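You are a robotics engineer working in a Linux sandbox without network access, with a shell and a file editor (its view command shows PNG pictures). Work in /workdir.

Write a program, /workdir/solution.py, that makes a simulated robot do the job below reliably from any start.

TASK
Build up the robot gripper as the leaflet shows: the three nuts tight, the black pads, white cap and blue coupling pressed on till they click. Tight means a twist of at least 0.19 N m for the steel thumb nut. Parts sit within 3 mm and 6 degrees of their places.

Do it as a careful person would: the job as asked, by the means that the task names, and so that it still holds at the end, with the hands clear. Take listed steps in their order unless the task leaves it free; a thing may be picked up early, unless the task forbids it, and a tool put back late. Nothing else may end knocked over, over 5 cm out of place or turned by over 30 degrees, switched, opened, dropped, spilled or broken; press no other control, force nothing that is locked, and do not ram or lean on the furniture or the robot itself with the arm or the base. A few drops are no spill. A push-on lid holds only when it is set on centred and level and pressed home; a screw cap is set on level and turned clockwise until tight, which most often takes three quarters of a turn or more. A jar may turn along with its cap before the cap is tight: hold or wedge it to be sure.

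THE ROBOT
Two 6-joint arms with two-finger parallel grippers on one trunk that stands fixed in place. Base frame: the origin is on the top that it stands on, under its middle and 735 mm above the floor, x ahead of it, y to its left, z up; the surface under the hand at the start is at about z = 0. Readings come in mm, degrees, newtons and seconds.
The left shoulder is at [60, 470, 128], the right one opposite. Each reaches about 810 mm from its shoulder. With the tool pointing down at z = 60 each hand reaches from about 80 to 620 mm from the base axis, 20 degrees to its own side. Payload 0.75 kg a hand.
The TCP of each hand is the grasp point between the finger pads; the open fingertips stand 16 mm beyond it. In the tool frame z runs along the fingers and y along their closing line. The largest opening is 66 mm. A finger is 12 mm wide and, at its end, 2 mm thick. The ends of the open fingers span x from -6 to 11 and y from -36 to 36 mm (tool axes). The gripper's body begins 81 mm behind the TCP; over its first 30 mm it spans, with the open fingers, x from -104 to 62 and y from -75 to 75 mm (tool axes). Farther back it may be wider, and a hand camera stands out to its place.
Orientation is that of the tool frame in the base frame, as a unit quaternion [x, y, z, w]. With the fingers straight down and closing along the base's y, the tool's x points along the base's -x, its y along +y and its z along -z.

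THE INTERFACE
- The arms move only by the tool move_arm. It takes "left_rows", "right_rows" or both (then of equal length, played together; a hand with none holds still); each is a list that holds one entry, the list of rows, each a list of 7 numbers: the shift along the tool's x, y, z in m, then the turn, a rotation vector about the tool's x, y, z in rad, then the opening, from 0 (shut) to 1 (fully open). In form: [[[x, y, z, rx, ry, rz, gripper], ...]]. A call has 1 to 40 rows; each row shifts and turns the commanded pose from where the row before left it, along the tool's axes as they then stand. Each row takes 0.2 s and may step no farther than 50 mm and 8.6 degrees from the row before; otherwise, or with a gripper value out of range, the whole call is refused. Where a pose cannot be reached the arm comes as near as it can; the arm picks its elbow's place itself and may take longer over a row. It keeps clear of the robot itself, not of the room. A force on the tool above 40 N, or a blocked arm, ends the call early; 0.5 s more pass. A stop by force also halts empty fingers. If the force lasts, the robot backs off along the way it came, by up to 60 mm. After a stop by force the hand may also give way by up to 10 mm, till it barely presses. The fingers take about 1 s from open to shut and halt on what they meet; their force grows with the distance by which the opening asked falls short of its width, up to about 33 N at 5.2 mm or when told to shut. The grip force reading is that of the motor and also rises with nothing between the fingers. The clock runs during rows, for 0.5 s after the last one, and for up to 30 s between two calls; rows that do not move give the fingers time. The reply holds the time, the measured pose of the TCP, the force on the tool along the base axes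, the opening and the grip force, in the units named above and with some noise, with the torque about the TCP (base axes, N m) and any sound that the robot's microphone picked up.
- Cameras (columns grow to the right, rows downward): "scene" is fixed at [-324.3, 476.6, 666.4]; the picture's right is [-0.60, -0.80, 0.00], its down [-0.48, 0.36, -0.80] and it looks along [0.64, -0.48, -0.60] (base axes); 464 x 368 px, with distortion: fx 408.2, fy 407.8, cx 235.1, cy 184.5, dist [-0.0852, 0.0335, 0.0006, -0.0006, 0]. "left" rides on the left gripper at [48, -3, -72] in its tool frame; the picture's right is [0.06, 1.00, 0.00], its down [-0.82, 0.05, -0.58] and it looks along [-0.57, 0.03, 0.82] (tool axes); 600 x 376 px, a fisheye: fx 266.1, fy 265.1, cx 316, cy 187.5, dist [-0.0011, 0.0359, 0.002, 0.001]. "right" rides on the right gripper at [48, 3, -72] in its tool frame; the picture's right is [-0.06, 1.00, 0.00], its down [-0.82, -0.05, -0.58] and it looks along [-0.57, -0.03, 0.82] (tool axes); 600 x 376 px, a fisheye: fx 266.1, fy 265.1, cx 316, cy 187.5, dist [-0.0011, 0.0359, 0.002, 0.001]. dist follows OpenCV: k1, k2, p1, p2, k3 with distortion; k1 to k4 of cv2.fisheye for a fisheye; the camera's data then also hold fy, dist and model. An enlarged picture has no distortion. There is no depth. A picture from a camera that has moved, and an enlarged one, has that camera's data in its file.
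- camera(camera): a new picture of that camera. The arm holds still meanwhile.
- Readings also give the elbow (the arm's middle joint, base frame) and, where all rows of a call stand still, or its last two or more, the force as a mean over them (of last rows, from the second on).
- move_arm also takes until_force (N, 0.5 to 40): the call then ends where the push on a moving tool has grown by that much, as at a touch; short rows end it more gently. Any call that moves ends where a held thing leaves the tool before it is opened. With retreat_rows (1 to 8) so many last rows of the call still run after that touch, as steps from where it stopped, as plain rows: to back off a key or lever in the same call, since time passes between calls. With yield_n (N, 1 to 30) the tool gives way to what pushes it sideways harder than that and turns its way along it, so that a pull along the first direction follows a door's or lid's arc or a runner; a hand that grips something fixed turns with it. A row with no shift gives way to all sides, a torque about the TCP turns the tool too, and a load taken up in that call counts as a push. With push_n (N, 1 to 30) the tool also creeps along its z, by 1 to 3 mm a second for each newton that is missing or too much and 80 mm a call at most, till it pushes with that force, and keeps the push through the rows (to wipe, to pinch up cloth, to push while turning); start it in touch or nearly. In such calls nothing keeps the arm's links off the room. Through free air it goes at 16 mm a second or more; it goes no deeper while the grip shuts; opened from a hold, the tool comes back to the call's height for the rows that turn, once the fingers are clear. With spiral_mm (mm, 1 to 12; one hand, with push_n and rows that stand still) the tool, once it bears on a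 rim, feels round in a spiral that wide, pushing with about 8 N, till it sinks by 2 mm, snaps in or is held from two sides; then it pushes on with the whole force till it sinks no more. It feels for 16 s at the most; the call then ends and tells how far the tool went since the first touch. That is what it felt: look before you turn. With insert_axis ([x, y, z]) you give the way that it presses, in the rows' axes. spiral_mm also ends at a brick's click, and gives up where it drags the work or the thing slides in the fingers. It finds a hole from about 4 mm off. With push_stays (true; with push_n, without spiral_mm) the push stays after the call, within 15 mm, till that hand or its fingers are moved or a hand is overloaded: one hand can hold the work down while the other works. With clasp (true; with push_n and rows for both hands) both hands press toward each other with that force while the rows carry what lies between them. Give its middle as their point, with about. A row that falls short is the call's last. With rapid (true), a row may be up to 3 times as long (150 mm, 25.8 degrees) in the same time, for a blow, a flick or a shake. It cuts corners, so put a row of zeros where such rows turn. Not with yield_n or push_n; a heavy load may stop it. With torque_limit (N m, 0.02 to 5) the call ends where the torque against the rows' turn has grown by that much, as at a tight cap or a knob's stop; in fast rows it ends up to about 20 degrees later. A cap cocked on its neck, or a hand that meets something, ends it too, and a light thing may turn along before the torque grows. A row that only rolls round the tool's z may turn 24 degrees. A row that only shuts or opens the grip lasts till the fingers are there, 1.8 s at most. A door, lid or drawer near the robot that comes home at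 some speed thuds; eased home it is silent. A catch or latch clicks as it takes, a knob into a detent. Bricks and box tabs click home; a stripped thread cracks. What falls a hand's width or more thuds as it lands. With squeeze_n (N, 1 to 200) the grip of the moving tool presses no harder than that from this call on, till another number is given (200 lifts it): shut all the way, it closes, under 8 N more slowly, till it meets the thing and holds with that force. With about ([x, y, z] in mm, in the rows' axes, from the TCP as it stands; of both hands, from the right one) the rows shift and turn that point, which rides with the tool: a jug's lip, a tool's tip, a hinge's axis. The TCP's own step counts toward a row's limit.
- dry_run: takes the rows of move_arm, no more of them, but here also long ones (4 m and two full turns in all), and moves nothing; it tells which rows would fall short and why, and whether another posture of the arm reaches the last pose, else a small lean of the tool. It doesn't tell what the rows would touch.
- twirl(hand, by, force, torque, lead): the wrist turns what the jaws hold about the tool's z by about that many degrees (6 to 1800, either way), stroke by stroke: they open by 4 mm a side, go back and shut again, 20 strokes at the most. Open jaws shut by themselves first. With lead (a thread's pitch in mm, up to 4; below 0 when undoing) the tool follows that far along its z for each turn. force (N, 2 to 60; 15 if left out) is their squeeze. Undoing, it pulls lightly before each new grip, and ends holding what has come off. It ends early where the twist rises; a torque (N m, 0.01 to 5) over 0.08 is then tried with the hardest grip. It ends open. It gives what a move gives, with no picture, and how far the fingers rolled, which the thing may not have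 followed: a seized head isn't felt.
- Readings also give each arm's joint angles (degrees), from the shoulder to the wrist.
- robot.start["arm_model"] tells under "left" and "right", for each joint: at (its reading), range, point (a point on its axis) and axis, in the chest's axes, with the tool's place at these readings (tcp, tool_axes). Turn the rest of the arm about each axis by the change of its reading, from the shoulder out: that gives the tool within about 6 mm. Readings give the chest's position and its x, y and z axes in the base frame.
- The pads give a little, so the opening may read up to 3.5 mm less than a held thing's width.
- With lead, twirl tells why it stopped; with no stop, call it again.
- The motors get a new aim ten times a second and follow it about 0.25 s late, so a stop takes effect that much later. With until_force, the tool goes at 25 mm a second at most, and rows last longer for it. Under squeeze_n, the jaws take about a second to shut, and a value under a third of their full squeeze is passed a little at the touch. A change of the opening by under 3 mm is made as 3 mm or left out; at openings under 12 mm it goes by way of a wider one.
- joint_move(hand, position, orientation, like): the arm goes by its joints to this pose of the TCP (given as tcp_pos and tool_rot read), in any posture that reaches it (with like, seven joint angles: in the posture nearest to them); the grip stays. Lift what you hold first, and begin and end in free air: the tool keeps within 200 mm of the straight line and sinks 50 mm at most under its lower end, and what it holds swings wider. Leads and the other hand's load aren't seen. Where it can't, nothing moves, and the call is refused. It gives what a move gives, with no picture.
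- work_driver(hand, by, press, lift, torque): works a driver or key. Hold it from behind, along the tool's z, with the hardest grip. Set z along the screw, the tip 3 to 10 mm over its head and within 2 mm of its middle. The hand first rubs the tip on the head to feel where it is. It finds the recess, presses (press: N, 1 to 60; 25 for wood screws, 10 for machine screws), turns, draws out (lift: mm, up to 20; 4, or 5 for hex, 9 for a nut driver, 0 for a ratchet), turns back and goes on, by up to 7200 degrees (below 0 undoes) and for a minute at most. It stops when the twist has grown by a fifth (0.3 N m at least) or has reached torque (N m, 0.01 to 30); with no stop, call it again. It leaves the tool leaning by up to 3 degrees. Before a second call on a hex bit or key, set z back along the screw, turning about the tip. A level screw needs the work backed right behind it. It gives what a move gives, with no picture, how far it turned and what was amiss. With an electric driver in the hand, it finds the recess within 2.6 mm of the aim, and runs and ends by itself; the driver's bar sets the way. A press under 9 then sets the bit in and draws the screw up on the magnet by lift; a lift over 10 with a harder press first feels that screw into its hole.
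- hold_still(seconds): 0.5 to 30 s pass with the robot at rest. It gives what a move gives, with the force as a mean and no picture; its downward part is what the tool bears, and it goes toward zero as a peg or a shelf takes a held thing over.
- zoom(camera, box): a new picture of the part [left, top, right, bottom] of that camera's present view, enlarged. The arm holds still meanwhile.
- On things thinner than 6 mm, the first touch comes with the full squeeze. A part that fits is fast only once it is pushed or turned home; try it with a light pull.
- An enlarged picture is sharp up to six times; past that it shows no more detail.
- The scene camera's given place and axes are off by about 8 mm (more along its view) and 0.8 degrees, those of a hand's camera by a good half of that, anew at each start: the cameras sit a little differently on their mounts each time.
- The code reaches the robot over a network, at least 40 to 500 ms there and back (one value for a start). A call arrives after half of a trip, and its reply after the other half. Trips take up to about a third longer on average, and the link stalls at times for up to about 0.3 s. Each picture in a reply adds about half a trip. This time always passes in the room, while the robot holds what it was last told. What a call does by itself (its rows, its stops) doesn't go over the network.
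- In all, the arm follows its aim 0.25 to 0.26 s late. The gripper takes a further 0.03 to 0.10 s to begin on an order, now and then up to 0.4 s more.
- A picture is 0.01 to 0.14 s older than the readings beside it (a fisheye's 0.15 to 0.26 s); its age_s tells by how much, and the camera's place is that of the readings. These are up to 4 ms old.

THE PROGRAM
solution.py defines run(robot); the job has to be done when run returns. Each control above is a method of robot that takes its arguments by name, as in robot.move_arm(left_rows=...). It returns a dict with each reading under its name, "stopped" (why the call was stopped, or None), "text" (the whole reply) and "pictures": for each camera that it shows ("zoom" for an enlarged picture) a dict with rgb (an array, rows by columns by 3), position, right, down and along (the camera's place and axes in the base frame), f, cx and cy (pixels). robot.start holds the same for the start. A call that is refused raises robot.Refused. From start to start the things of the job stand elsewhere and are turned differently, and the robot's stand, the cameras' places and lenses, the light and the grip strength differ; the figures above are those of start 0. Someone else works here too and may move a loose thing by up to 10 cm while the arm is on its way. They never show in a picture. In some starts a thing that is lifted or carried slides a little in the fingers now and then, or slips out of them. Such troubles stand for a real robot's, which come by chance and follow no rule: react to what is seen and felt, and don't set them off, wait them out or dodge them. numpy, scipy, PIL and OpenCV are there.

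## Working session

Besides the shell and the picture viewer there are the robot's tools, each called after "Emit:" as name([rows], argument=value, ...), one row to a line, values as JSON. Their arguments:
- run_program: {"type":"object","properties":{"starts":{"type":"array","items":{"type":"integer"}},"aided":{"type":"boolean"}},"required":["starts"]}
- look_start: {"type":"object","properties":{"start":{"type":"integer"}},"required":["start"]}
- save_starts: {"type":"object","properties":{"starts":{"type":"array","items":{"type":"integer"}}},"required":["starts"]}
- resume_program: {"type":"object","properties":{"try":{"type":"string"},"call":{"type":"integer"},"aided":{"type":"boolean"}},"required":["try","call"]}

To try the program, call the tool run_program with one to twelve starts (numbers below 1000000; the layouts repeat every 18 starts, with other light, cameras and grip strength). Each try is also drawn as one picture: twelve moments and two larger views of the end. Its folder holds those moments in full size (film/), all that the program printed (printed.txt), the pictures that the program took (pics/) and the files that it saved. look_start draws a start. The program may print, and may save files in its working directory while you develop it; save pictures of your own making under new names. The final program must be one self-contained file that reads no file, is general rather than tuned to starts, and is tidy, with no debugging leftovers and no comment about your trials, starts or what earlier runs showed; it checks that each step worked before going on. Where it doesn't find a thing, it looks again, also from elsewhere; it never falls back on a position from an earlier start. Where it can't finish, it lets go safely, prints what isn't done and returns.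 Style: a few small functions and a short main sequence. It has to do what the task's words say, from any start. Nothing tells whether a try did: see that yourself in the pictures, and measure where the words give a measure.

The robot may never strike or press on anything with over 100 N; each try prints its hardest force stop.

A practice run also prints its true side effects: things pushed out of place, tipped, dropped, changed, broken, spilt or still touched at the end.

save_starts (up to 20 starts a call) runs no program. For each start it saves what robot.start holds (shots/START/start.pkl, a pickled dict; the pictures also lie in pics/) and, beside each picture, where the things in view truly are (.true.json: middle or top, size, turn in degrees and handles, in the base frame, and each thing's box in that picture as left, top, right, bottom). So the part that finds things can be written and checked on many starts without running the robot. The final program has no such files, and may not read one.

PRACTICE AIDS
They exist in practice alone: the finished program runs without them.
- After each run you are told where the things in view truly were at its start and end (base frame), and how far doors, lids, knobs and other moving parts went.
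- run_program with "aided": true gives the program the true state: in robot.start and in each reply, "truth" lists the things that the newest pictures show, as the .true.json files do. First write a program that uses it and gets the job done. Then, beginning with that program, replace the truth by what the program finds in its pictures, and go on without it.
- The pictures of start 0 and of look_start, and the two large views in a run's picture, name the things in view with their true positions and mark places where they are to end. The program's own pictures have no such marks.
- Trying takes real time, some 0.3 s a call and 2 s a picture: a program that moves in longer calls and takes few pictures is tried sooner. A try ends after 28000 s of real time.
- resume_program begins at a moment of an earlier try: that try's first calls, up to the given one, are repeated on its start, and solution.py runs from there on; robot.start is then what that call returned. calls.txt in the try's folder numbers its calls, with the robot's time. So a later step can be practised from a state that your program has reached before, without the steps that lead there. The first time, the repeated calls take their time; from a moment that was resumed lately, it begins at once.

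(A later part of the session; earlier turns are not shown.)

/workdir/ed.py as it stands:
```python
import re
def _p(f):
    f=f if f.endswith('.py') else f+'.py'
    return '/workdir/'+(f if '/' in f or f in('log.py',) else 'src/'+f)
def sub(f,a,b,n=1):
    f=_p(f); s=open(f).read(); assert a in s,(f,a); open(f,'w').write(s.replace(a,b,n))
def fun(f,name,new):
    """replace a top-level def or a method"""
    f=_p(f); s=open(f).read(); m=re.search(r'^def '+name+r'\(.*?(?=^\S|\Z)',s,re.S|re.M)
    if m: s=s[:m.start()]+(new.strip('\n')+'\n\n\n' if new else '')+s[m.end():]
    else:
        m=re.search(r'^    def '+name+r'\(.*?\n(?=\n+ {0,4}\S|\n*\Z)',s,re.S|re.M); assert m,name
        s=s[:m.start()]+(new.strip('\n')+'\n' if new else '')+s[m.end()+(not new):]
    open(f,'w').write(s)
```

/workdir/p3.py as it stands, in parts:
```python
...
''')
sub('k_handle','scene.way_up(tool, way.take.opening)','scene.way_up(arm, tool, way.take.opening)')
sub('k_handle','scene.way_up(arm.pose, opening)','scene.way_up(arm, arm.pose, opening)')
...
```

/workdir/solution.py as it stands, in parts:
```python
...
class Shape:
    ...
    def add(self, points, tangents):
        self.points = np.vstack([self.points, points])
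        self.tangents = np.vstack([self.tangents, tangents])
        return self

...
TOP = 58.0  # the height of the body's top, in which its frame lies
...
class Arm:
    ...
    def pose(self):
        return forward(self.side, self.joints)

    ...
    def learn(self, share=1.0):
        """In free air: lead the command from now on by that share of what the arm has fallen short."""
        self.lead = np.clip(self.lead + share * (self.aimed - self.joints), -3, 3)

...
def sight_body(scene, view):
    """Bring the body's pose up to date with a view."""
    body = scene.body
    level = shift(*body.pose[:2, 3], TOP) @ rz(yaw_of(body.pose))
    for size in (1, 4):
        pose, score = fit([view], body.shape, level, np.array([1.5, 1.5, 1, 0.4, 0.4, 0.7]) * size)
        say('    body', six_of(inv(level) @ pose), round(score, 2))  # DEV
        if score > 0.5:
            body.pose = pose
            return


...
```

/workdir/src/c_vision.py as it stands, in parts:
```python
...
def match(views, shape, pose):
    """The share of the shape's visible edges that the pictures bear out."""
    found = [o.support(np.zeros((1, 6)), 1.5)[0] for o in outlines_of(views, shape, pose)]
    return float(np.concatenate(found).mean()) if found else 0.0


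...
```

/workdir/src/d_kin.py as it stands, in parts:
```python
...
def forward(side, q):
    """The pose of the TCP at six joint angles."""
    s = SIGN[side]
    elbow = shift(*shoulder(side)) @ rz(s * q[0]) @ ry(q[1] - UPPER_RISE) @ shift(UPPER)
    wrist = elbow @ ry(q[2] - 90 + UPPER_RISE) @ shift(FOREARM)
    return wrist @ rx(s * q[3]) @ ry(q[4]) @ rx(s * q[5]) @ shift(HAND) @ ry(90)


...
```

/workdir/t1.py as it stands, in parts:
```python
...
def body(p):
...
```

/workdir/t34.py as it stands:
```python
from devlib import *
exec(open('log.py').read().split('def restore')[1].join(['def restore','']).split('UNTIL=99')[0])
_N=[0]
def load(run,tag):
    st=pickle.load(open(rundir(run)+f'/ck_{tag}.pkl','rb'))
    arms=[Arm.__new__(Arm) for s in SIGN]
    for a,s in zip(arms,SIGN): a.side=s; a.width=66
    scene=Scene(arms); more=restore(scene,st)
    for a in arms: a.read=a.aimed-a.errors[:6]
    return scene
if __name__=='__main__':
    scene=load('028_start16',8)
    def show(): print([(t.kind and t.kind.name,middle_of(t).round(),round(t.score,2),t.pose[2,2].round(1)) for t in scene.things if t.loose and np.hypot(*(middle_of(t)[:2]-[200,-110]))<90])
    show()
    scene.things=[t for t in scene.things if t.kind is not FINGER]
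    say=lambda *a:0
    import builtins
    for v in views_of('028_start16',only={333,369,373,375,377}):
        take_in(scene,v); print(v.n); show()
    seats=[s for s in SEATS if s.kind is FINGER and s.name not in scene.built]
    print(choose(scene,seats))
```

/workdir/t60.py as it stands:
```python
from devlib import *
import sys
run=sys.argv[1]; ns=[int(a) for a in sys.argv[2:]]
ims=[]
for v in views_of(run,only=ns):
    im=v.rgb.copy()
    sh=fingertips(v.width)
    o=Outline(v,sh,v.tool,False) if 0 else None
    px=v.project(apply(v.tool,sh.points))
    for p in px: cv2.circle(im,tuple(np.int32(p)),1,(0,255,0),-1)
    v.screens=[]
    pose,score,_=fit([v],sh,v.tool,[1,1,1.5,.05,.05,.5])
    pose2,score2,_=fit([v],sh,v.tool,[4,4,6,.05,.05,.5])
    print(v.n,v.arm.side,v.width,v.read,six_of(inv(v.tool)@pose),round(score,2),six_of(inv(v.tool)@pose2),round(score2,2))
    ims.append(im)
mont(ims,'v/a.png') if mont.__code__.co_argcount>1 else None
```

View /workdir/v/a.png

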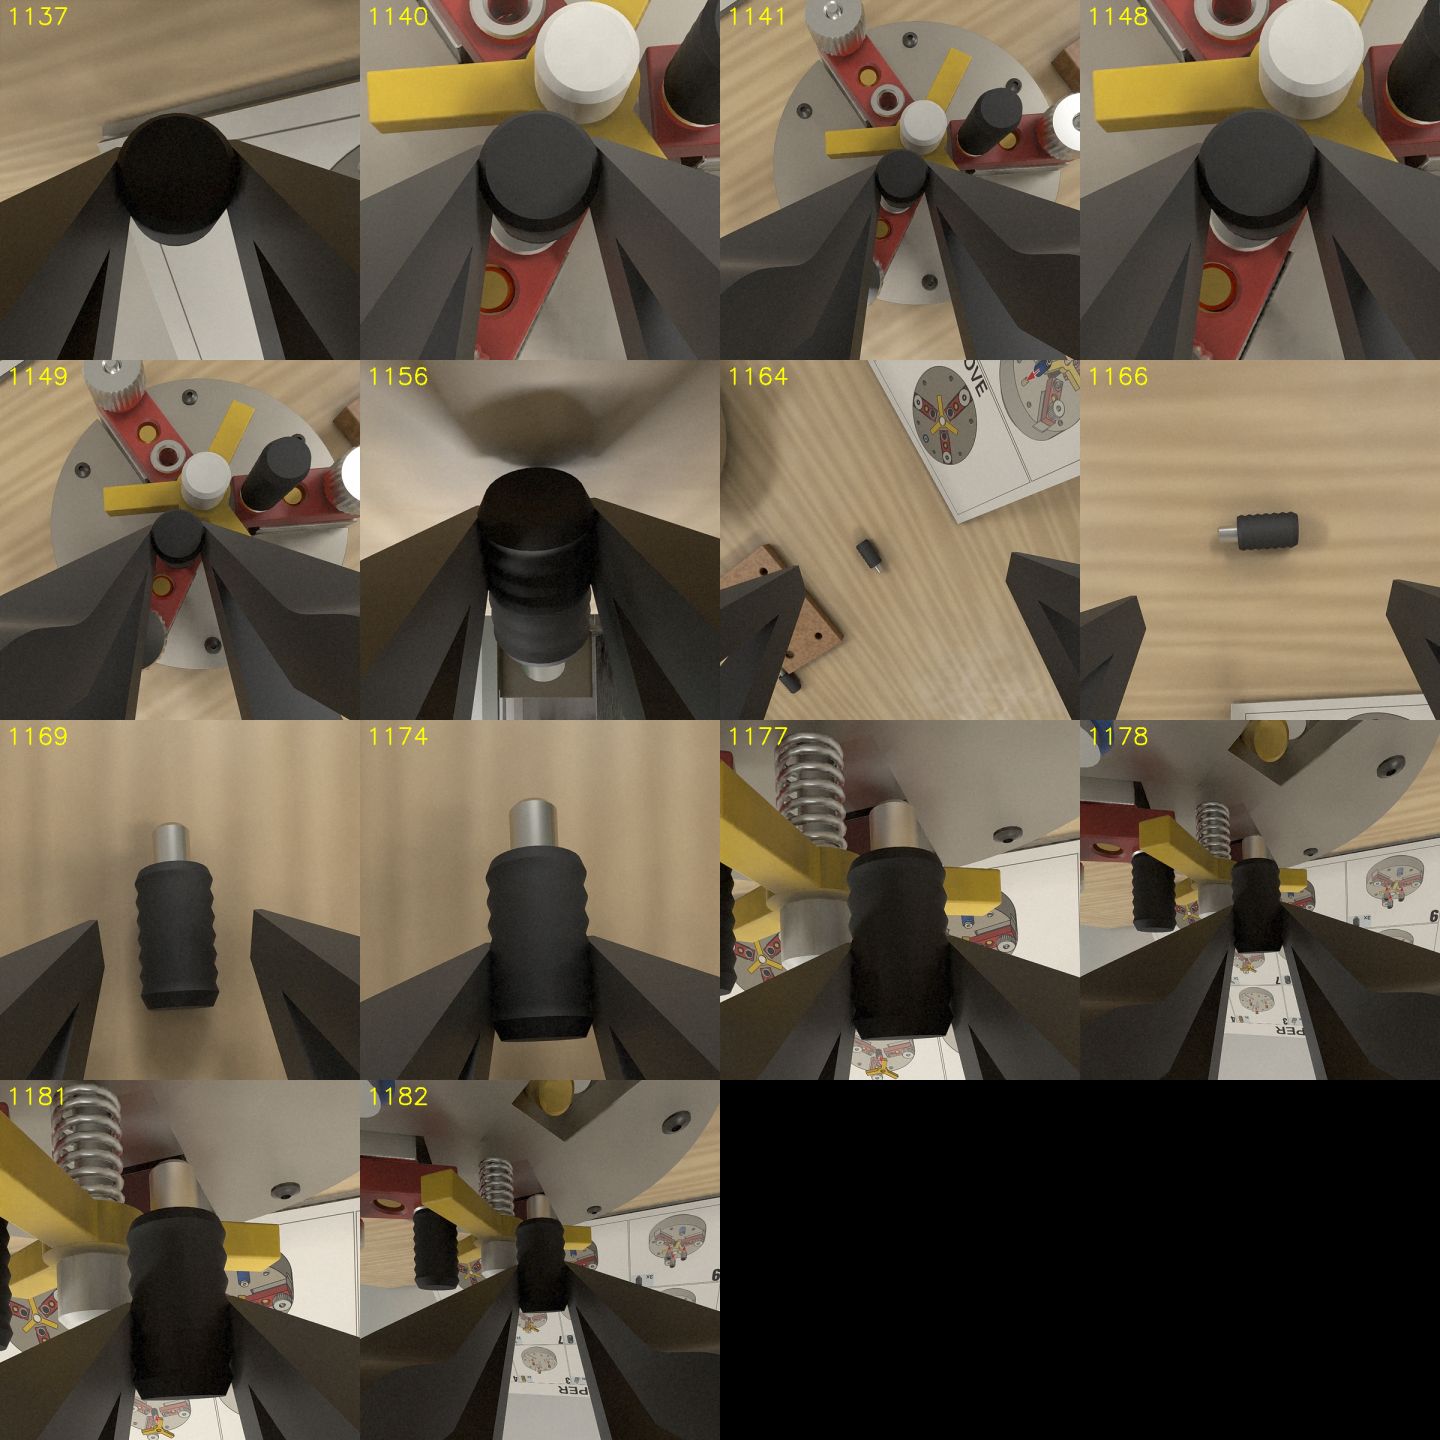

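```bash
cd /workdir; sed -n '1,3p' runs/046_start121/calls.txt | cut -c1-200; grep -E "^ *(106[0-9]|113[89]|114[0-9]|115[0-6])\b" runs/046_start121/calls.txt | cut -c1-220; cat log.py | head -80; ls runs/046_start121 | head -60 | tr '\n' ' '
```

```text
1 3.4 s move_arm
2 4.4 s joint_move
3 8.7 s move_arm
1060 2331.3 s move_arm
1061 2331.6 s zoom
1062 2332.5 s zoom
1063 2335.7 s move_arm
1064 2338.1 s move_arm
1065 2340.5 s move_arm
1066 2343.1 s move_arm
1067 2345.5 s move_arm
1068 2347.9 s move_arm
1069 2348.3 s zoom
1138 2514.3 s move_arm
1139 2516.5 s move_arm
1140 2516.8 s zoom
1141 2517.8 s zoom
1142 2520.9 s move_arm
1143 2523.5 s move_arm
1144 2525.9 s move_arm
1145 2528.4 s move_arm
1146 2530.8 s move_arm
1147 2533.2 s move_arm
1148 2533.5 s zoom
1149 2534.4 s zoom
1150 2537.7 s move_arm
1151 2540.1 s move_arm
1152 2541.2 s move_arm
1153 2543.0 s move_arm
1154 2552.4 s move_arm
1155 2553.8 s move_arm
1156 2554.1 s zoom
# ---- development only
import pickle as _pk, time as _time
np.set_printoptions(precision=2, suppress=True, linewidth=220)
_LOG=open('log.txt','w',buffering=1); _SHOTS=[]; _N=[0]; _TRUTH=[None]
def say(*a): print(f'[{_N[0]}]',*a,file=_LOG)
class Spy:
    def __init__(s,r): s._r=r; s.count=0; s.start=r.start; s.Refused=r.Refused
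    def __getattr__(s,n):
        f=getattr(s._r,n)
        def g(**k):
            _N[0]+=1; s.count+=1
            if s.count>LIMIT: raise SystemExit('call limit')
            r=f(**k)
            if r.get('truth'): _TRUTH[0]=r['truth']
            if r.get('stopped'): say('STOP',n,r['stopped'],r.get('t'))
            for l in r.get('text','').splitlines():
                if not l.startswith(('t:','left_','right_','chest','stopped','stops so far')) and 'joints allow' not in l and n not in('zoom','camera'): say('TEXT',l)
            return r
        return g
_init=View.__init__
def _spy_init(self,picture,arm):
    _init(self,picture,arm); self.n=_N[0]
    _SHOTS.append(dict({k:v for k,v in picture.items() if k!='rgb'},n=_N[0],side=arm.side,read=self.read,width=arm.width,errors=arm.errors.copy(),wood=getattr(arm,'wood',None)))
    _pk.dump(_SHOTS,open('shots.pkl','wb'))
View.__init__=_spy_init
def describe(p): return p and f"{p.arm.side} cost {p.cost:.0f} g{p.grasp.cost:.0f} w{p.grasp.width} take {p.take.cost:.0f} tilt {angle_between((p.take.part@p.grasp.tool)[:3,2],[0,0,-1]):.0f} open {p.take.opening-p.grasp.width:.0f} put {p.put.cost:.0f} tilt {angle_between((p.put.part@p.grasp.tool)[:3,2],[0,0,-1]):.0f} open {p.put.opening-p.grasp.width:.0f}"
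def checkpoint(scene,tag,**more):
    st=dict(call=_N[0],busy=scene.busy and scene.busy.side,built=scene.built,body=scene.body.pose,more=more,
      arms={a.side:dict(mountings=a.mountings[-40:],errors=a.errors,slack=a.slack,lead=a.lead,edge=a.edge,command=a.command,opening=a.opening,aimed=a.aimed,wood=a.wood,home=a.home,adrift=a.adrift,held=a.held,kind=a.kind and KINDS.index(a.kind),lens=dict({k:a.lens[k] for k in('f','cx','cy')},shape=a.lens['rgb'].shape)) for a in scene.arms},
      things=[(t.kind and KINDS.index(t.kind),None if t.kind else t.shape.corners,len(t.shape.points),t.pose,t.loose,t.score) for t in scene.things if t is not scene.body])
    _pk.dump(st,open(f'ck_{tag}.pkl','wb')); say('CHECKPOINT',tag,'t',scene.arms[0].reply['t'],scene.arms[1].reply['t'],'cpu',round(_time.process_time()),"mem",_mem(),_time.strftime("%H:%M:%S"))
def restore(scene,st):
    _N[0]=st['call']; scene.body=Thing(body_shape(),st['body']); scene.things=[scene.body]
    for a in scene.arms:
        d=dict(st['arms'][a.side]); d['lens']=dict(d['lens'],rgb=np.zeros(d['lens']['shape'],np.uint8)); a.__dict__.update(d); a.kind=None if d['kind'] is None else KINDS[d['kind']]
        if a.side==st['busy']: scene.busy=a
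    for kind,corners,n,pose,loose,score in st['things']:
        k=None if kind is None else KINDS[kind]; sh=k.shape if k else cork_shape() if n else Shape()
        if not k and not n: [sh.hull(c) for c in corners]
        scene.things.append(Thing(sh,pose,k,loose)); scene.things[-1].score=score
    scene.built=st['built']; assemble(scene)
    return st['more']
UNTIL=99; LIMIT=2500
def resumed(scene):
    if not STATE: return False
    more=restore(scene,STATE)
    if more: go_on(scene,more)
    return True
def go_on(scene,more):
    arm=scene.busy; stand=Stand(*more['stand']); seat=next((s for s in SEATS if s.name==more['seat']),None)
    if not seat: return lay_down(scene,arm,stand)
    global insert
    old=insert
    if height_over(scene,arm,seat)<seat.entry and distance(arm.pose@arm.held,seat_pose(scene,seat))<30: insert=lambda *a:0
    try: build_in(scene,arm,seat,stand)
    finally: insert=old
calls.txt ck_0.pkl ck_0h.pkl ck_0i.pkl ck_1.pkl ck_10.pkl ck_10h.pkl ck_10i.pkl ck_11.pkl ck_11h.pkl ck_11i.pkl ck_12.pkl ck_12h.pkl ck_12i.pkl ck_13.pkl ck_13h.pkl ck_13i.pkl ck_14.pkl ck_14h.pkl ck_14i.pkl ck_15.pkl ck_15h.pkl ck_15i.pkl ck_16.pkl ck_16h.pkl ck_16i.pkl ck_17.pkl ck_17h.pkl ck_17i.pkl ck_17s.pkl ck_1h.pkl ck_1i.pkl ck_2.pkl ck_2h.pkl ck_2i.pkl ck_3.pkl ck_3h.pkl ck_3i.pkl ck_4.pkl ck_4h.pkl ck_4i.pkl ck_5.pkl ck_5h.pkl ck_5i.pkl ck_6.pkl ck_6h.pkl ck_6i.pkl ck_7.pkl ck_7h.pkl ck_7i.pkl ck_8.pkl ck_8h.pkl ck_8i.pkl ck_8s.pkl ck_9.pkl ck_9h.pkl ck_9i.pkl film film.png log.txt 
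```

```bash
cd /workdir; grep -n "class View" -A32 src/c_vision.py; cat src/d_kin.py; cat src/m_main.py
```

```text
3:class View:
4-    """An enlarged picture from a hand's camera."""
5-
6-    def __init__(self, picture, arm):
7-        self.rgb, self.arm, self.width = picture["rgb"], arm, arm.width
8-        self.f, self.centre = picture["f"], np.array([picture["cx"], picture["cy"]])
9-        told = shift(*picture["position"])
10-        told[:3, :3] = Rotation.from_matrix(np.transpose([picture[k] for k in ("right", "down", "along")])).as_matrix()
11-        arm.mountings.append(six_of(inv(forward(arm.side, arm.read) @ MOUNT[arm.side]) @ told))
12-        self.read = inverse(arm.side, told @ inv(MOUNT[arm.side] @ nudge(np.median(arm.mountings, axis=0))))
13-        self.cache = {}
14-        self.place()
15-
16-    def place(self):
17-        """Work out where the camera stood, with the arm's present calibration."""
18-        self.tool = forward(self.arm.side, self.read + self.arm.errors[:6])
19-        self.pose = self.tool @ self.arm.mount
20-        self.screens = [(fingers(round(self.width)), self.tool)]
21-
22-    def project(self, points):
23-        local = apply(inv(self.pose), points)
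24-        return self.centre + self.f * local[..., :2] / np.maximum(local[..., 2:], 1.0)
25-
26-    def on_plane(self, pixels, height):
27-        pixels = np.asarray(pixels, float)
28-        rays = np.concatenate([(pixels - self.centre) / self.f, np.ones(pixels.shape[:-1] + (1,))], -1)
29-        rays = rays @ self.pose[:3, :3].T
30-        return self.pose[:3, 3] + rays * (height - self.pose[2, 3]) / np.minimum(rays[..., 2:], -1e-3)
31-
32-    def slopes(self, sigma):
33-        """The colour gradient's tensor (xx, xy, yy) at one scale."""
34-        if sigma not in self.cache:
35-            smooth = cv2.GaussianBlur(np.log(self.rgb.astype(np.float32) + 20), (0, 0), sigma)
# ---------------------------------------------------------------- the arms' kinematics

UPPER, UPPER_RISE, FOREARM, HAND = 305.85, 78.77, 300.0, 199.75
LOWEST = np.array([-120, -42, 21, -130, 18, -165])
HIGHEST = np.array([120, 64, 150, 130, 122, 165])
PLAY = np.array([0.15, 0.6, 0.22, 0.15, 0.18, 0.1])  # half of each joint's dead band
SIGN = {"left": -1, "right": 1}
MOUNT = {"left": nudge([47.5, -3.0, -70.7, -28.06, -26.45, 83.65]),
         "right": nudge([47.5, 2.9, -71.7, -26.87, -28.52, 90.24])}


def shoulder(side):
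    return np.array([60.0, -470.0 * SIGN[side], 128.0])


def forward(side, q):
    """The pose of the TCP at six joint angles."""
    s = SIGN[side]
    elbow = shift(*shoulder(side)) @ rz(s * q[0]) @ ry(q[1] - UPPER_RISE) @ shift(UPPER)
    wrist = elbow @ ry(q[2] - 90 + UPPER_RISE) @ shift(FOREARM)
    return wrist @ rx(s * q[3]) @ ry(q[4]) @ rx(s * q[5]) @ shift(HAND) @ ry(90)


def inverse(side, pose):
    """The joint angles, elbow up, that bring the TCP to a pose (or nearest, with a straight arm); takes arrays too."""
    s, (x, y, z, place) = SIGN[side], np.moveaxis(pose[..., :3, :], (-1, -2), (0, 1))
    wrist = ((place - HAND * z).T - shoulder(side)).T
    far = np.clip(np.linalg.norm(wrist, axis=0), 20, UPPER + FOREARM - 1e-6)
    rise, heading = np.arctan2(wrist[2], np.hypot(wrist[0], wrist[1])), np.arctan2(wrist[1], wrist[0])
    above = np.arccos((UPPER ** 2 + far ** 2 - FOREARM ** 2) / (2 * UPPER * far))
    below = np.arccos((FOREARM ** 2 + far ** 2 - UPPER ** 2) / (2 * FOREARM * far))

    def from_forearm(v):
        out, across = np.cos(heading) * v[0] + np.sin(heading) * v[1], np.cos(heading) * v[1] - np.sin(heading) * v[0]
        cos, sin = np.cos(below - rise), np.sin(below - rise)
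        return cos * out - sin * v[2], across, sin * out + cos * v[2]

    x, y, z = map(from_forearm, (x, y, z))
    angles = [s * heading, -rise - above, above + below, s * np.arctan2(z[1], -z[2]), np.arccos(np.clip(z[0], -1, 1)),
              s * np.arctan2(y[0], -x[0])]
    return np.degrees(np.stack(angles, -1)) + [0, UPPER_RISE, 90 - UPPER_RISE, 0, 0, 0]


def raised(side, q, height):
    """The posture with the tool that much higher, drawn in toward the shoulder if it has to be."""
    pose = shift(z=height) @ forward(side, q)
    wrist = pose[:3, 3] - HAND * pose[:3, 2] - shoulder(side)
    out = min(1.0, np.sqrt(max(592 ** 2 - wrist[2] ** 2, 0)) / np.hypot(*wrist[:2]))
    return np.clip(inverse(side, shift(*(wrist[:2] * (out - 1))) @ pose), LOWEST, HIGHEST) if height else q


def sweep(side, postures, pace=30.0):
    """Postures in between the given ones, no more than pace mm or 7 degrees apart."""
    path = []
    for a, b in zip(postures, postures[1:]):
        marks = [forward(side, q) for q in np.linspace(a, b, 9)]
        steps = np.array([six_of(inv(m) @ n) for m, n in zip(marks, marks[1:])]) * 8
        count = np.maximum(np.linalg.norm(steps[:, :3], axis=1) / pace, np.linalg.norm(steps[:, 3:], axis=1) / 7)
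        path += list(np.linspace(a, b, int(np.ceil(count.max())) + 1)[1:])
    return path


# ---------------------------------------------------------------- the gripper

TIP_X, TIP_Z, FULL = 3.2, 16.8, 66.0  # the middle of the fingertips' end; the widest opening


def finger_section(back, width, flares=(0.265, 0.265)):
    """The corners of one finger's cross-section, that far behind its tip."""
    xs = (-5.4 - flares[0] * back, 5.4 + flares[1] * back)
    return [(TIP_X + x, width / 2 + y, TIP_Z - back) for x in xs for y in (0.085 * back, 2 + 0.3 * back)]


@functools.lru_cache(maxsize=None)
def fingers(width):
    """Both fingers, a little oversized, as what they hide."""
    shape = Shape()
    corners = np.array(finger_section(0, width) + finger_section(66, width))
    for side in (-1, 1):
        shape.hull([(c + d) * [1, side, 1] for c in corners for d in itertools.product((-0.5, 0.5), repeat=3)])
    return shape


def fingertips(width):
    """The edges of the fingertips that the hand's camera sees."""
    shape = Shape()
    corners = np.array([(-2.14, 0, 16.85), (8.47, 0, 16.85), (8.47, 1.75, 16.85), (-7.93, 1.85, -5.15)])
    for side in (-1, 1):
        far, near, rim, root = (corners + [0, width / 2, 0]) * [1, side, 1]
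        shape.line(root, far).line(far, near).line(near, rim)
    return shape


@functools.lru_cache(maxsize=None)
def skin(width):
    """Points on the gripper's skin, and the room that each of them needs."""
    points = []
    for back in (0, 3, 6, 10, 14, 19, 24, 30, 37, 45, 54, 64, 75):
        a, b, c, d = np.array(finger_section(back, width, (0.36, 0.2)))
        count = 4 if back < 10 else 5
        points += [p * [1, side, 1] for p in (*np.linspace(a, c, count), *np.linspace(b, d, count)) for side in (-1, 1)]
    for xs, ys, zs in (((-22, 22), np.linspace(-75, 75, 11), (-72, -111)),  # the fingers' rail
                       ((36, 50, 62), (-12, 0, 12), (-62, -78, -95)),  # the camera
                       (np.linspace(-104, -30, 6), (-24, 0, 24), (-83, -125)),  # the motor
                       ((-35, 35), (-35, 35), (-140, -170, -200))):  # the wrist
        points += list(itertools.product(xs, ys, zs))
    points = np.array(points, float)
    return points, 0.6 + 0.03 * (TIP_Z - points[:, 2]) + 0.05 * np.maximum(-40 - points[:, 2], 0)


# ---------------------------------------------------------------- the job

@contextlib.contextmanager
def guarded(what):
    """Report whatever goes wrong, and go on."""
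    try:
        yield
    except Exception as trouble:
        say('MISHAP', trouble, '' if isinstance(trouble, Mishap) else 'BUG ' + __import__('traceback').format_exc())  # DEV
        print(f"Setback with {what}: {trouble}")


def take_stock(scene, views):
    """Note all that the views show on the table."""
    for view in views:
        view.place()
    mark_boards(scene, views)
    mark_leaflets(scene, views)
    for view in views:
        take_in(scene, view)
    say([sum(th.kind is k for th in scene.things) for k in KINDS])  # DEV


def get_bearings(scene):
    """Find the body, calibrate the arms on it and find the parts; tells whether that has worked."""
    for offset in (0, 60, -40):
        with guarded("the first look round"):
            views = survey(scene, offset)
            for arm in scene.arms:
                learn_wood(arm, views)
            find_body(scene, views)
            calibrate(scene)
            take_stock(scene, views)
            checkpoint(scene, 0)  # DEV
            return True
    return False


def seek(scene, kind, offset):
    """Look afresh and closely at the things that are in doubt, then at the whole table and at what stands on it."""
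    doubtful = [t for t in scene.things if t.loose and t.kind in (None, kind)]
    scene.things = [t for t in scene.things if t.kind is not kind]
    for thing in sorted(doubtful, key=lambda t: distance(t.pose, scene.body.pose)):
        arm = min(scene.arms, key=lambda arm: np.linalg.norm(shoulder(arm.side) - middle_of(thing)))
        seen = look_over(scene, arm, middle_of(thing), (170, 210, 260), 80)
        if any(t.kind is kind for t in seen) and choose(scene, open_seats(scene, kind)):
            return
    for view in survey(scene, offset):
        take_in(scene, view)
    look_for_stray(scene, kind, np.zeros(3), np.inf)


def build_in(scene, arm, seat, stand):
    """Set the held part in its seat, screw it down or press it home, and let go."""
    insert(scene, arm, seat, stand.part)
    checkpoint(scene, f'{len(scene.built)}i', seat=seat.name, stand=tuple(stand))  # DEV
    arm.kind, scene.filled = None, seat
    if seat.kind is NUT:
        screw_down(scene, arm, seat, seat.rest)
    if seat.kind in PRESSED:
        click_in(arm)
    let_go(scene, arm, stand.opening)


def secure(scene, arm, seat):
    """Look at the part left in a seat: note it as built in, bring it home, or count it among the loose ones again."""
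    view, height = examine(scene, arm, seat)
    if height is not None and height < seat.entry - 2.5 and not arm.home and seat.kind in (NUT, *PRESSED):
        return screw_again(scene, arm, seat, height) if seat.kind is NUT else press_on_top(scene, arm, seat)
    scene.filled = None
    if height is None:
        raise Mishap("the part does not show in its seat")
    if arm.home or height < 4:
        record(scene, seat, view)
        checkpoint(scene, len(scene.built))  # DEV
    else:
        scene.things.append(Thing(seat.kind.shape, seat_pose(scene, seat) @ shift(z=height), seat.kind, True))


def carry_out(scene, job):
    thing = sight_part(scene, job)
    as_expected = np.abs((thing.pose @ thing.kind.alike - job.thing.pose)[:, 2, 2]).min() < 0.7
    way = (job.seat or as_expected) and plan(scene, thing, job.seat, job.goals, [job.arm])
    say('    seen', round(thing.score, 2), middle_of(thing), describe(way))  # DEV
    if way:
        scene.setbacks.append(way.take.part @ way.grasp.tool)  # it stays among them if the grasp fails
        pick(scene, thing, way)
        scene.setbacks.pop()
        check_hold(scene, job.arm, way.put.part)
        checkpoint(scene, f'{len(scene.built)}h', seat=job.seat and job.seat.name, stand=tuple(way.put))  # DEV
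        if job.seat:
            build_in(scene, job.arm, job.seat, way.put)
        else:
            lay_down(scene, job.arm, way.put)


def recover(scene, kind, spot):
    """Get the busy hand empty and clear, and look round the spot where its part was last."""
    arm = scene.busy
    if arm.kind and arm.width < 3:
        arm.kind, arm.home, spot = None, False, (arm.pose @ arm.held)[:3, 3] * [1, 1, 0]
        under = [seat for seat in open_seats(scene, kind) if np.hypot(*(seat_pose(scene, seat)[:3, 3] - spot)[:2]) < 8]
        scene.filled = under[0] if under else None
    if arm.kind:
        arm.rise(30, upward(arm.aim))
        put_aside(scene, arm)
    else:
        let_go(scene, arm, arm.opening or arm.width + 12)
    if not scene.filled:
        arm.opening = FULL
        look_over(scene, arm, spot, (300, 340), 170)
        look_for_stray(scene, kind, spot, 170)


def do_step(scene, kind):
    """Build in all parts of a kind; tells whether that has worked."""
    spot, scene.setbacks = None, []  # spot: where to look round if something goes wrong
    for attempt in range(28):
        seats = open_seats(scene, kind)
        if not seats:
            return True
        if len(scene.built) >= UNTIL: return False  # DEV
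        with guarded("a " + kind.name):
            if spot is not None:
                recover(scene, kind, spot)
            job, spot = None if scene.filled else choose(scene, seats), None
            if scene.filled:
                secure(scene, scene.busy, scene.filled)
            elif job:
                say('==', kind.name, job.seat and job.seat.name, job.arm.side, round(job.cost), middle_of(job.thing))  # DEV
                spot = middle_of(job.thing)
                carry_out(scene, job)
                spot = None
                if not job.seat: checkpoint(scene, f'{len(scene.built)}s')  # DEV
            else:
                seek(scene, kind, 50 * np.sin(2.0 * attempt))
            continue
        scene.setbacks.append(scene.busy.pose)  # only a setback leads here
        spot = scene.busy.pose[:3, 3] * [1, 1, 0] if spot is None else spot
    return not open_seats(scene, kind)


def square_star(scene):
    """See that the star has kept its turn through the last steps; else turn it back, or count it as not done."""
    seat = next(seat for seat in SEATS if seat.kind is STAR)
    for lean in (0, 15, -15, 0, 15):
        with guarded("the " + seat.name):
            angle = star_turn(scene, seat, lean)
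            if abs(angle) < 3.5:
                return
            turn_star(scene, seat, angle)
    del scene.built[seat.name]


def park(scene, arm):
    """Get a hand empty and clear of the work."""
    with guarded(f"the {arm.side} hand"):
        if arm.kind:
            put_aside(scene, arm)
    with guarded(f"the {arm.side} hand"):
        if arm.kind or not arm.opening:
            let_go(scene, arm, arm.width + 12)
        scene.travel(arm, PARKED)


def run(robot):
    robot = Spy(robot)  # DEV
    scene = Scene([Arm(robot, side) for side in SIGN])
    if STATE: globals()['get_bearings'] = resumed  # DEV
    if get_bearings(scene) and all(do_step(scene, kind) for kind in KINDS):
        square_star(scene)
    for arm in scene.arms:
        park(scene, arm)
    missing = [seat.name for seat in SEATS if seat.name not in scene.built]
    print("Not done: " + ", ".join(missing) if missing else "The gripper is built up.")
```

```bash
cd /workdir; cat > /tmp/q.py <<'E'
from t34 import *
import pickle
np.set_printoptions(precision=2, suppress=True, linewidth=200)
sh=pickle.load(open('runs/046_start121/shots.pkl','rb'))
for s in sh:
    if s['n'] in (1061,1062,1069,1070,1077,1106,1107,1113,1114,1140,1141,1148,1149,1177,1178,1224,1233):
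        q=s['read']; T=forward(s['side'],q+s['errors'][:6])
        print(s['n'],s['side'],'read',q,'tcp',T[:3,3],'z',T[:3,2], 'age',s.get('age_s'))
print(s['errors'])
E
PYTHONPATH=. python3 /tmp/q.py; grep -c "joints allow" runs/046_start121/*.txt
```

```text
runs/046_start121/calls.txt:0
runs/046_start121/log.txt:0
runs/046_start121/printed.txt:0Traceback (most recent call last):
  File "/tmp/q.py", line 1, in <module>
    from t34 import *
  File "/workdir/t34.py", line 1, in <module>
    from devlib import *
  File "/workdir/devlib.py", line 2, in <module>
    for _f in sorted(glob.glob('/workdir/src/*.py')): exec(compile(open(_f).read(),_f,'exec'))
                                                      ~~~~^^^^^^^^^^^^^^^^^^^^^^^^^^^^^^^^^^^^
  File "/workdir/src/0_head.py", line 6, in <module>
    import cv2
ModuleNotFoundError: No module named 'cv2'
```

```bash
cd /workdir; cp /tmp/q.py t60.py; python3 t60.py
```

```text
1061 right read [46.1  39.22 58.5  37.49 94.46 72.92] tcp [316.08 -22.99 127.46] z [-0.55  0.3  -0.78] age 0.17
1062 right read [46.1  39.23 58.52 37.5  94.45 72.93] tcp [316.04 -23.01 127.26] z [-0.55  0.3  -0.78] age 0.167
1069 right read [45.87 39.05 60.2  37.17 93.03 72.11] tcp [317.7  -25.36 119.58] z [-0.54  0.3  -0.78] age 0.167
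1070 right read [45.87 39.07 60.23 37.17 93.02 72.11] tcp [317.66 -25.4  119.28] z [-0.54  0.3  -0.78] age 0.183
1077 right read [45.85 39.57 59.69 37.85 93.54 72.13] tcp [316.64 -24.   119.09] z [-0.56  0.3  -0.77] age 0.163
1106 right read [  74.32    5.14  126.54 -106.2    28.31  -57.22] tcp [264.4  -48.92 123.16] z [ 0.62  0.61 -0.5 ] age 0.182
1107 right read [  74.32    5.31  126.67 -107.35   28.32  -55.86] tcp [264.06 -48.38 122.24] z [ 0.62  0.61 -0.49] age 0.165
1113 right read [  73.75    6.12  127.11 -109.63   27.72  -53.43] tcp [265.45 -49.47 114.35] z [ 0.61  0.61 -0.5 ] age 0.173
1114 right read [  73.75    6.13  127.13 -109.64   27.73  -53.43] tcp [265.46 -49.61 114.14] z [ 0.61  0.61 -0.5 ] age 0.159
1140 right read [ 79.31  43.94  51.34 -35.39 100.28 -71.61] tcp [261.96   5.63 118.73] z [ 0.52 -0.33 -0.79] age 0.191
1141 right read [ 79.31  43.96  51.36 -35.39 100.27 -71.6 ] tcp [261.94   5.59 118.43] z [ 0.52 -0.33 -0.79] age 0.163
1148 right read [ 79.86  44.82  50.89 -37.1  100.66 -70.65] tcp [261.94   7.12 116.69] z [ 0.55 -0.34 -0.77] age 0.16
1149 right read [ 79.74  45.58  50.95 -36.38  99.84 -69.77] tcp [261.66   9.12 107.57] z [ 0.54 -0.33 -0.77] age 0.163
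1177 right read [ 83.7   38.88  66.77 -50.91  90.35 107.77] tcp [264.26   4.5  122.02] z [ 0.76 -0.23 -0.61] age 0.192
1178 right read [ 83.7   38.88  66.82 -50.91  90.33 107.79] tcp [264.26   4.4  121.82] z [ 0.76 -0.23 -0.61] age 0.188
1224 right read [65.06 34.63 49.64  0.39 97.19 49.61] tcp [273.15   1.25 171.86] z [-0.  0. -1.] age 0.185
1233 right read [65.52 35.44 49.83  0.2  97.52  4.95] tcp [269.46   1.64 163.59] z [-0.01 -0.02 -1.  ] age 0.192
[ 0.5  -0.1   0.05 -0.13 -1.3   0.89 -3.01 -1.75 12.92 -0.27 -0.07  0.18]
```

```bash
cd /workdir; cat > t61.py <<'E'
import pickle,glob,numpy as np,sys
np.set_printoptions(precision=2, suppress=True, linewidth=200)
for r in sorted(glob.glob('runs/046_*')):
    L={'left':[],'right':[]}
    for f in glob.glob(r+'/ck_*.pkl'):
        st=pickle.load(open(f,'rb'))
        for s in L: L[s].append((st['call'],st['arms'][s]['lead'],st['arms'][s]['aimed']))
    print(r[-3:],*[np.abs([l for _,l,_ in L[s]]).max(0) for s in L])
    if r.endswith('121'):
        for c,l,a in sorted(L['right'],key=lambda x:x[0])[-22:]: print('   ',c,l,a.round())
E
python3 t61.py
```

```text
108 [0.38 1.62 0.51 0.24 0.41 0.69] [0.31 1.27 1.72 2.97 0.94 2.8 ]
109 [0.54 2.18 1.14 0.24 0.7  0.6 ] [1.12 2.34 1.8  1.13 1.04 0.97]
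110 [0.46 1.79 0.82 0.41 0.69 0.48] [0.89 2.29 1.24 0.47 1.2  1.61]
111 [0.37 1.3  1.2  0.59 0.46 0.99] [0.96 1.34 1.98 0.66 1.22 1.31]
112 [0.64 1.89 0.72 0.54 0.65 0.98] [1.41 2.69 2.37 0.83 1.63 1.66]
113 [0.53 1.27 1.92 0.34 0.61 0.7 ] [0.56 1.84 1.95 1.05 0.95 0.83]
114 [0.5  0.88 2.43 0.42 1.1  0.39] [0.56 0.92 2.04 0.44 0.9  0.49]
115 [0.81 1.93 0.86 0.19 0.42 1.01] [0.98 1.93 1.61 1.16 1.32 1.39]
116 [0.61 1.09 1.92 0.44 0.81 0.46] [0.53 2.18 1.21 0.42 1.27 0.87]
121 [0.35 1.76 1.22 1.35 0.63 1.52] [1.12 0.93 3.   1.95 1.86 2.56]
    704 [-0.08 -0.02 -1.5   0.27  0.71 -0.58] [  64.   17.   85.    0.   77. -132.]
    728 [ 0.6   0.26 -2.56  0.05  0.85  0.23] [13. 37. 69.  0. 74. -2.]
    764 [-0.03  0.24 -3.    0.19  1.53 -0.3 ] [69. 42. 50.  0. 88. -5.]
    902 [ 0.19  0.35 -3.    0.15  1.86 -0.26] [69. 42. 45.  0. 94. -7.]
    912 [ 0.79  0.18 -1.63 -0.27  1.03  0.44] [ 10.  -5. 131.  -0.  54.  -4.]
    943 [ 0.04  0.29 -3.    0.23  1.77 -0.35] [ 64.  35.  64.  -1.  84. -12.]
    946 [ 0.04  0.29 -3.    0.23  1.77 -0.35] [ 64.  34.  59.  -1.  89. -12.]
    959 [ 0.61  0.92 -2.29 -0.02  0.95  0.36] [  5. -25. 110.   0.  95.   0.]
    978 [ 0.61  0.92 -2.29 -0.02  0.95  0.36] [  5. -25. 110.   0.  95.   0.]
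    981 [ 0.61  0.92 -2.29 -0.02  0.95  0.36] [  5. -25. 110.   0.  95.   0.]
    993 [-0.11 -0.43 -1.71  0.42  0.79 -1.32] [ 62.  16. 112. -38.  54. 103.]
    1007 [-0.16 -0.82 -1.77 -0.48  0.4  -1.14] [ 90.  48.  64. -51. 102. -56.]
    1015 [-0.16 -0.82 -1.77 -0.48  0.4  -1.14] [ 90.  45.  63. -51. 104. -60.]
    1027 [-0.25 -0.37 -2.07  0.24  1.23 -0.63] [80. 34. 75.  0. 71.  5.]
    1043 [-0.19  0.25 -2.83  0.19  1.37 -0.48] [64. 32. 65. -0. 83.  3.]
    1048 [-0.19  0.25 -2.83  0.19  1.37 -0.48] [64. 32. 60. -0. 88.  3.]
    1103 [ 0.18 -0.4  -2.05  0.43  1.05 -0.48] [ 48.  18. 108.  -5.  24.   8.]
    1116 [-0.23 -0.36 -1.77  1.95 -0.71 -2.56] [  74.    8.  128. -115.   27.  -47.]
    1126 [-0.23 -0.36 -1.77  1.95 -0.71 -2.56] [  74.    4.  126. -105.   26.  -59.]
    1392 [ 1.12  0.68 -2.26 -0.13  0.88  0.99] [  5. -25. 110.   0.  95.   0.]
    1403 [ 1.12  0.68 -2.26 -0.13  0.88  0.99] [  5. -25. 110.   0.  95.   0.]
    1422 [ 1.12  0.68 -2.26 -0.13  0.88  0.99] [  5. -25. 110.   0.  95.   0.]
122 [1.16 1.46 1.86 1.76 1.13 1.9 ] [1.15 1.82 1.84 0.88 1.37 0.99]
135 [0.88 1.55 2.67 0.5  1.15 1.02] [1.44 2.04 2.19 1.11 1.4  1.83]
```

```bash
cd /workdir; cat > t62.py <<'E'
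import glob,re,numpy as np
rows=[]
for r in sorted(glob.glob('runs/04[56]_*')):
    try: lines=open(r+'/log.txt').read().splitlines()
    except: continue
    for l in lines:
        m=re.match(r'\[(\d+)\]\s+body \[(.*)\] ([\d.]+)',l)
        if m:
            v=[float(x) for x in m[2].split()]
            if float(m[3])>0.5: rows.append((abs(v[2]),r[5:],m[1],v,m[3]))
rows.sort(reverse=True)
print(len(rows), np.percentile([r[0] for r in rows],[50,90,99,99.9]))
for r in rows[:14]: print(r)
E
python3 t62.py; grep -c "holds the hand back" runs/04[3456]_*/log.txt | grep -v ":0"; grep -l BUG runs/046_*/log.txt
```

```text
2175 [0.26    0.82    1.64    2.41652]
(6.31, '046_start121', '1149', [-0.92, 1.08, -6.31, 0.1, 0.2, -0.08], '0.81')
(2.6, '045_start101', '113', [-0.21, 0.81, -2.6, -0.24, -0.08, -0.08], '0.88')
(2.42, '045_start101', '127', [0.87, 0.19, -2.42, -0.19, -0.07, -0.54], '0.88')
(2.4, '045_start94', '910', [1.07, -0.86, 2.4, -0.5, 0.09, -0.24], '0.77')
(2.37, '046_start109', '595', [0.19, 0.25, 2.37, -0.04, 0.26, 0.24], '0.78')
(2.36, '045_start81', '320', [0.96, -1.73, 2.36, -0.29, -0.17, 0.42], '0.84')
(2.31, '045_start101', '121', [-0.73, 0.17, -2.31, -0.24, -0.39, 0.27], '0.84')
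(2.27, '045_start101', '349', [0.06, 0.12, -2.27, -0.19, 0.07, 0.21], '0.85')
(2.21, '045_start117', '110', [-0.87, 1.26, -2.21, -0.07, -0.04, 0.34], '0.82')
(2.08, '045_start101', '354', [-0.32, 0.19, -2.08, -0.39, -0.13, 0.06], '0.87')
(2.01, '045_start101', '210', [-0.19, 0.38, -2.01, 0.05, -0.4, 0.29], '0.81')
(1.96, '046_start109', '669', [-0.41, -0.46, 1.96, 0.04, 0.62, -0.36], '0.81')
(1.9, '045_start101', '215', [-0.16, 0.07, -1.9, -0.01, -0.22, -0.09], '0.81')
(1.85, '046_start116', '854', [0.23, -0.45, -1.85, -0.06, -0.03, -0.07], '0.83')
runs/045_start100/log.txt:1
runs/045_start117/log.txt:1
runs/046_start121/log.txt:3
```

```bash
cd /workdir; cp -r src src_bak15; python3 - <<'E'
from ed import *
sub('d_kin','''# half of each joint's dead band
''','''# half of each joint's dead band
GIVE = np.array([3, 5, 5, 3, 3, 3])  # the most by which each joint is taken to trail its command
''')
sub('f_arm','(self.aimed - self.joints), -3, 3)','(self.aimed - self.joints), -GIVE, GIVE)')
sub('k_handle','''        if score > 0.5:
            body.pose = pose''','''        if score > 0.5 and abs(pose[2, 3] - TOP) < 4.5:
            body.pose = pose''')
E
diff -r src src_bak15; grep -n "GIVE\b" src/*.py | cut -c1-140; cat build.py; python3 build.py; wc solution.py; grep -nE "say\(|checkpoint|view\.n\b|view\.last|UNTIL|STATE|DEV|Spy|open\(|pickle|truth" solution.py | cut -c1-160; awk 'length>120' solution.py | wc -l
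```

```text
diff -r src/d_kin.py src_bak15/d_kin.py
7d6
< GIVE = np.array([3, 5, 5, 3, 3, 3])  # the most by which each joint is taken to trail its command
diff -r src/f_arm.py src_bak15/f_arm.py
118c118
<         self.lead = np.clip(self.lead + share * (self.aimed - self.joints), -GIVE, GIVE)
---
>         self.lead = np.clip(self.lead + share * (self.aimed - self.joints), -3, 3)
diff -r src/k_handle.py src_bak15/k_handle.py
145c145
<         if score > 0.5 and abs(pose[2, 3] - TOP) < 4.5:
---
>         if score > 0.5:
src/d_kin.py:7:GIVE = np.array([3, 5, 5, 3, 3, 3])  # the most by which each joint is taken to trail its command
src/f_arm.py:118:        self.lead = np.clip(self.lead + share * (self.aimed - self.joints), -GIVE, GIVE)
import sys,glob,base64,pickle
# usage: build.py [dev tail files] [checkpoint.pkl]
parts=sorted(glob.glob('/workdir/src/*.py'))
s=''.join(open(p).read() for p in parts).rstrip()+'\n'
if len(sys.argv)==1: s=''.join(l for l in s.splitlines(True) if '# DEV' not in l)
else: s+='\nSTATE=None\n'
for t in sys.argv[1:]:
    if t.endswith('.pkl'):
        s+='\nimport base64\nSTATE=_pk.loads(base64.b64decode(%r))\n'%base64.b64encode(open(t,'rb').read()); print('resume at call',pickle.load(open(t,'rb'))['call'])
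    elif '=' in t: s+='\n'+t+'\n'
    else: s+='\n\n'+open(t).read()
open('/workdir/solution.py','w').write(s)
 2027 12861 98740 solution.py
0
```

```bash
cd /workdir; cat > lint.py <<'E'
import ast,builtins,collections,re
src=open('solution.py').read(); tree=ast.parse(src)
loads=collections.Counter(n.id for n in ast.walk(tree) if isinstance(n,ast.Name) and isinstance(n.ctx,ast.Load))
attrs=collections.Counter(n.attr for n in ast.walk(tree) if isinstance(n,ast.Attribute) and isinstance(n.ctx,ast.Load))
top=set()
for n in tree.body:
    if isinstance(n,(ast.FunctionDef,ast.ClassDef)): top.add(n.name)
    elif isinstance(n,(ast.Import,ast.ImportFrom)): top|={(a.asname or a.name).split('.')[0] for a in n.names}
    else: top|={m.id for m in ast.walk(n) if isinstance(m,ast.Name) and isinstance(m.ctx,ast.Store)}
print('unused top',[t for t in top if not loads[t]])
for c in tree.body:
    if isinstance(c,ast.ClassDef):
        for f in c.body:
            if isinstance(f,ast.FunctionDef) and not f.name.startswith('__') and not attrs[f.name]: print('unused method',c.name,f.name)
print('unused attrs',{n.attr for n in ast.walk(tree) if isinstance(n,ast.Attribute) and isinstance(n.ctx,ast.Store) and not attrs[n.attr]})
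def funcs(body):
    for n in body:
        if isinstance(n,ast.FunctionDef): yield n
        elif isinstance(n,ast.ClassDef): yield from funcs(n.body)
for f in funcs(tree.body):
    st={n.id for n in ast.walk(f) if isinstance(n,ast.Name) and isinstance(n.ctx,ast.Store)}
    args={n.arg for n in ast.walk(f) if isinstance(n,ast.arg)}
    inner={n.name for n in ast.walk(f) if isinstance(n,ast.FunctionDef)}|{n.name for n in ast.walk(f) if isinstance(n,ast.ExceptHandler)}
    ld={n.id for n in ast.walk(f) if isinstance(n,ast.Name) and isinstance(n.ctx,ast.Load)}
    u=[x for x in (st|args)-ld if x not in('_','self')]
    if u: print('unused in',f.name,u)
    und=[x for x in ld-st-args-inner-top if not hasattr(builtins,x)]
    if und: print('UNDEFINED in',f.name,und)
    if f.end_lineno-f.lineno>34: print('long',f.name,f.end_lineno-f.lineno)
E
python3 lint.py; head -30 solution.py; grep -nE "#" solution.py | grep -v "\-\-\-\-" | sed 's/^\([0-9]*\):.*# /\1 /' | cut -c1-130
```

```text
unused top ['run']
unused attrs set()
import collections
import contextlib
import functools
import itertools

import cv2
import numpy as np
from scipy.optimize import least_squares
from scipy.spatial import ConvexHull
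from scipy.spatial.transform import Rotation


# ---------------------------------------------------------------- geometry
# Lengths are in mm and angles in degrees; a pose is a 4 x 4 matrix.

def unit(v):
    v = np.asarray(v, float)
    return v / (np.linalg.norm(v, axis=-1, keepdims=True) + 1e-12)


def turn(vector):
    pose = np.eye(4)
    pose[:3, :3] = cv2.Rodrigues(np.radians(np.asarray(vector, float)))[0]
    return pose


def rx(angle):
    return turn([angle, 0, 0])


14 Lengths are in mm and angles in degrees; a pose is a 4 x 4 matrix.
360 half of each joint's dead band
361 the most by which each joint is taken to trail its command
420 the middle of the fingertips' end; the widest opening
457 the fingers' rail
458 the camera
459 the motor
460 the wrist
469 the height of the body's top, in which its frame lies
470 it alone tells the body's three sides apart
512 tool: the TCP's pose in the part's frame
513 the point between the fingertips, in the tool's frame
514 the fingers close along a part's y, x or z
554 about what it fills once it is built up
598 The leaflet's steps. pose: in the body's frame; entry: how far above that the part meets its pin or hole;
599 rest: how far above it the part is let go, or stops until it is screwed or pressed.
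626 of the six joints, then of the camera's mount
627 per picture: how far off the usual mount the readings put the camera
628 the side of its dead band on which each joint's command stands
629 how far else the commands have to lead the joints
630 home: whether the last part has clicked or has got tight
631 whether the robot's command may differ from the one kept here
632 the part between the fingers, and its pose in the tool's frame
805 The thin plates under the feet; their frames lie on the side toward the work.
811 the seat in which a part has been left that is not yet known to be home
812 the tool poses at which something has gone wrong with the present sort of part
884 the tool pointing straight down
885 the camera sees best along a line this far off the tool's axis
997 heading, lean, distance
1063 its width
1064 a likeness that needs no second opinion
1065 what a part has to match better by, to be taken to lie in an unusual way
1066 a view from nearer than this overrules the earlier ones
1366 the part's pose, and how wide the fingers open there
1368 with no seat, the goals are poses on the table
1369 how far over its entry a held part is first looked at
1370 how far the hand has to be able to rise from a part on the table
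1371 the cost of putting a part down and taking it again
1603 what stops the hand this low bears the part too
1742 how far the wrist rolls to either side
1743 the twist (N m) sought in the reading, which holds some 0.04 of the wrist's own friction
1744 of the studs' thread
1745 how wide the fingers open round a nut
1944 it stays among them if the grasp fails
1974 spot: where to look round if something goes wrong
1992 only a setback leads heregrep: warning: stray \ before -
grep: warning: stray \ before -
grep: warning: stray \ before -
```

```bash
cd /workdir; python3 - <<'E'
p='src/0_head.py'
s=open(p).read()
s='''"""Builds up the robot gripper in the leaflet's order.

The hands' cameras find the body and the parts by matching their edges; the arms are calibrated on the body. Each part
is taken, brought to its seat by sight, screwed down or pressed home, and looked at before the next one is begun.
"""

'''+s
open(p,'w').write(s)
E
python3 build.py; python3 lint.py; awk 'length>120' solution.py | wc -l; python3 -c "import solution; print('imports', solution.GIVE)"; cp solution.py final_a.py; md5sum solution.py; ls runs | grep -E "start(118|119|120|123|124|125|126|127|139|140|153)$"
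```

```text
unused top ['run']
unused attrs set()
0
imports [3 5 5 3 3 3]
dcb00810006a2446bc14e9120665e911  solution.py
```

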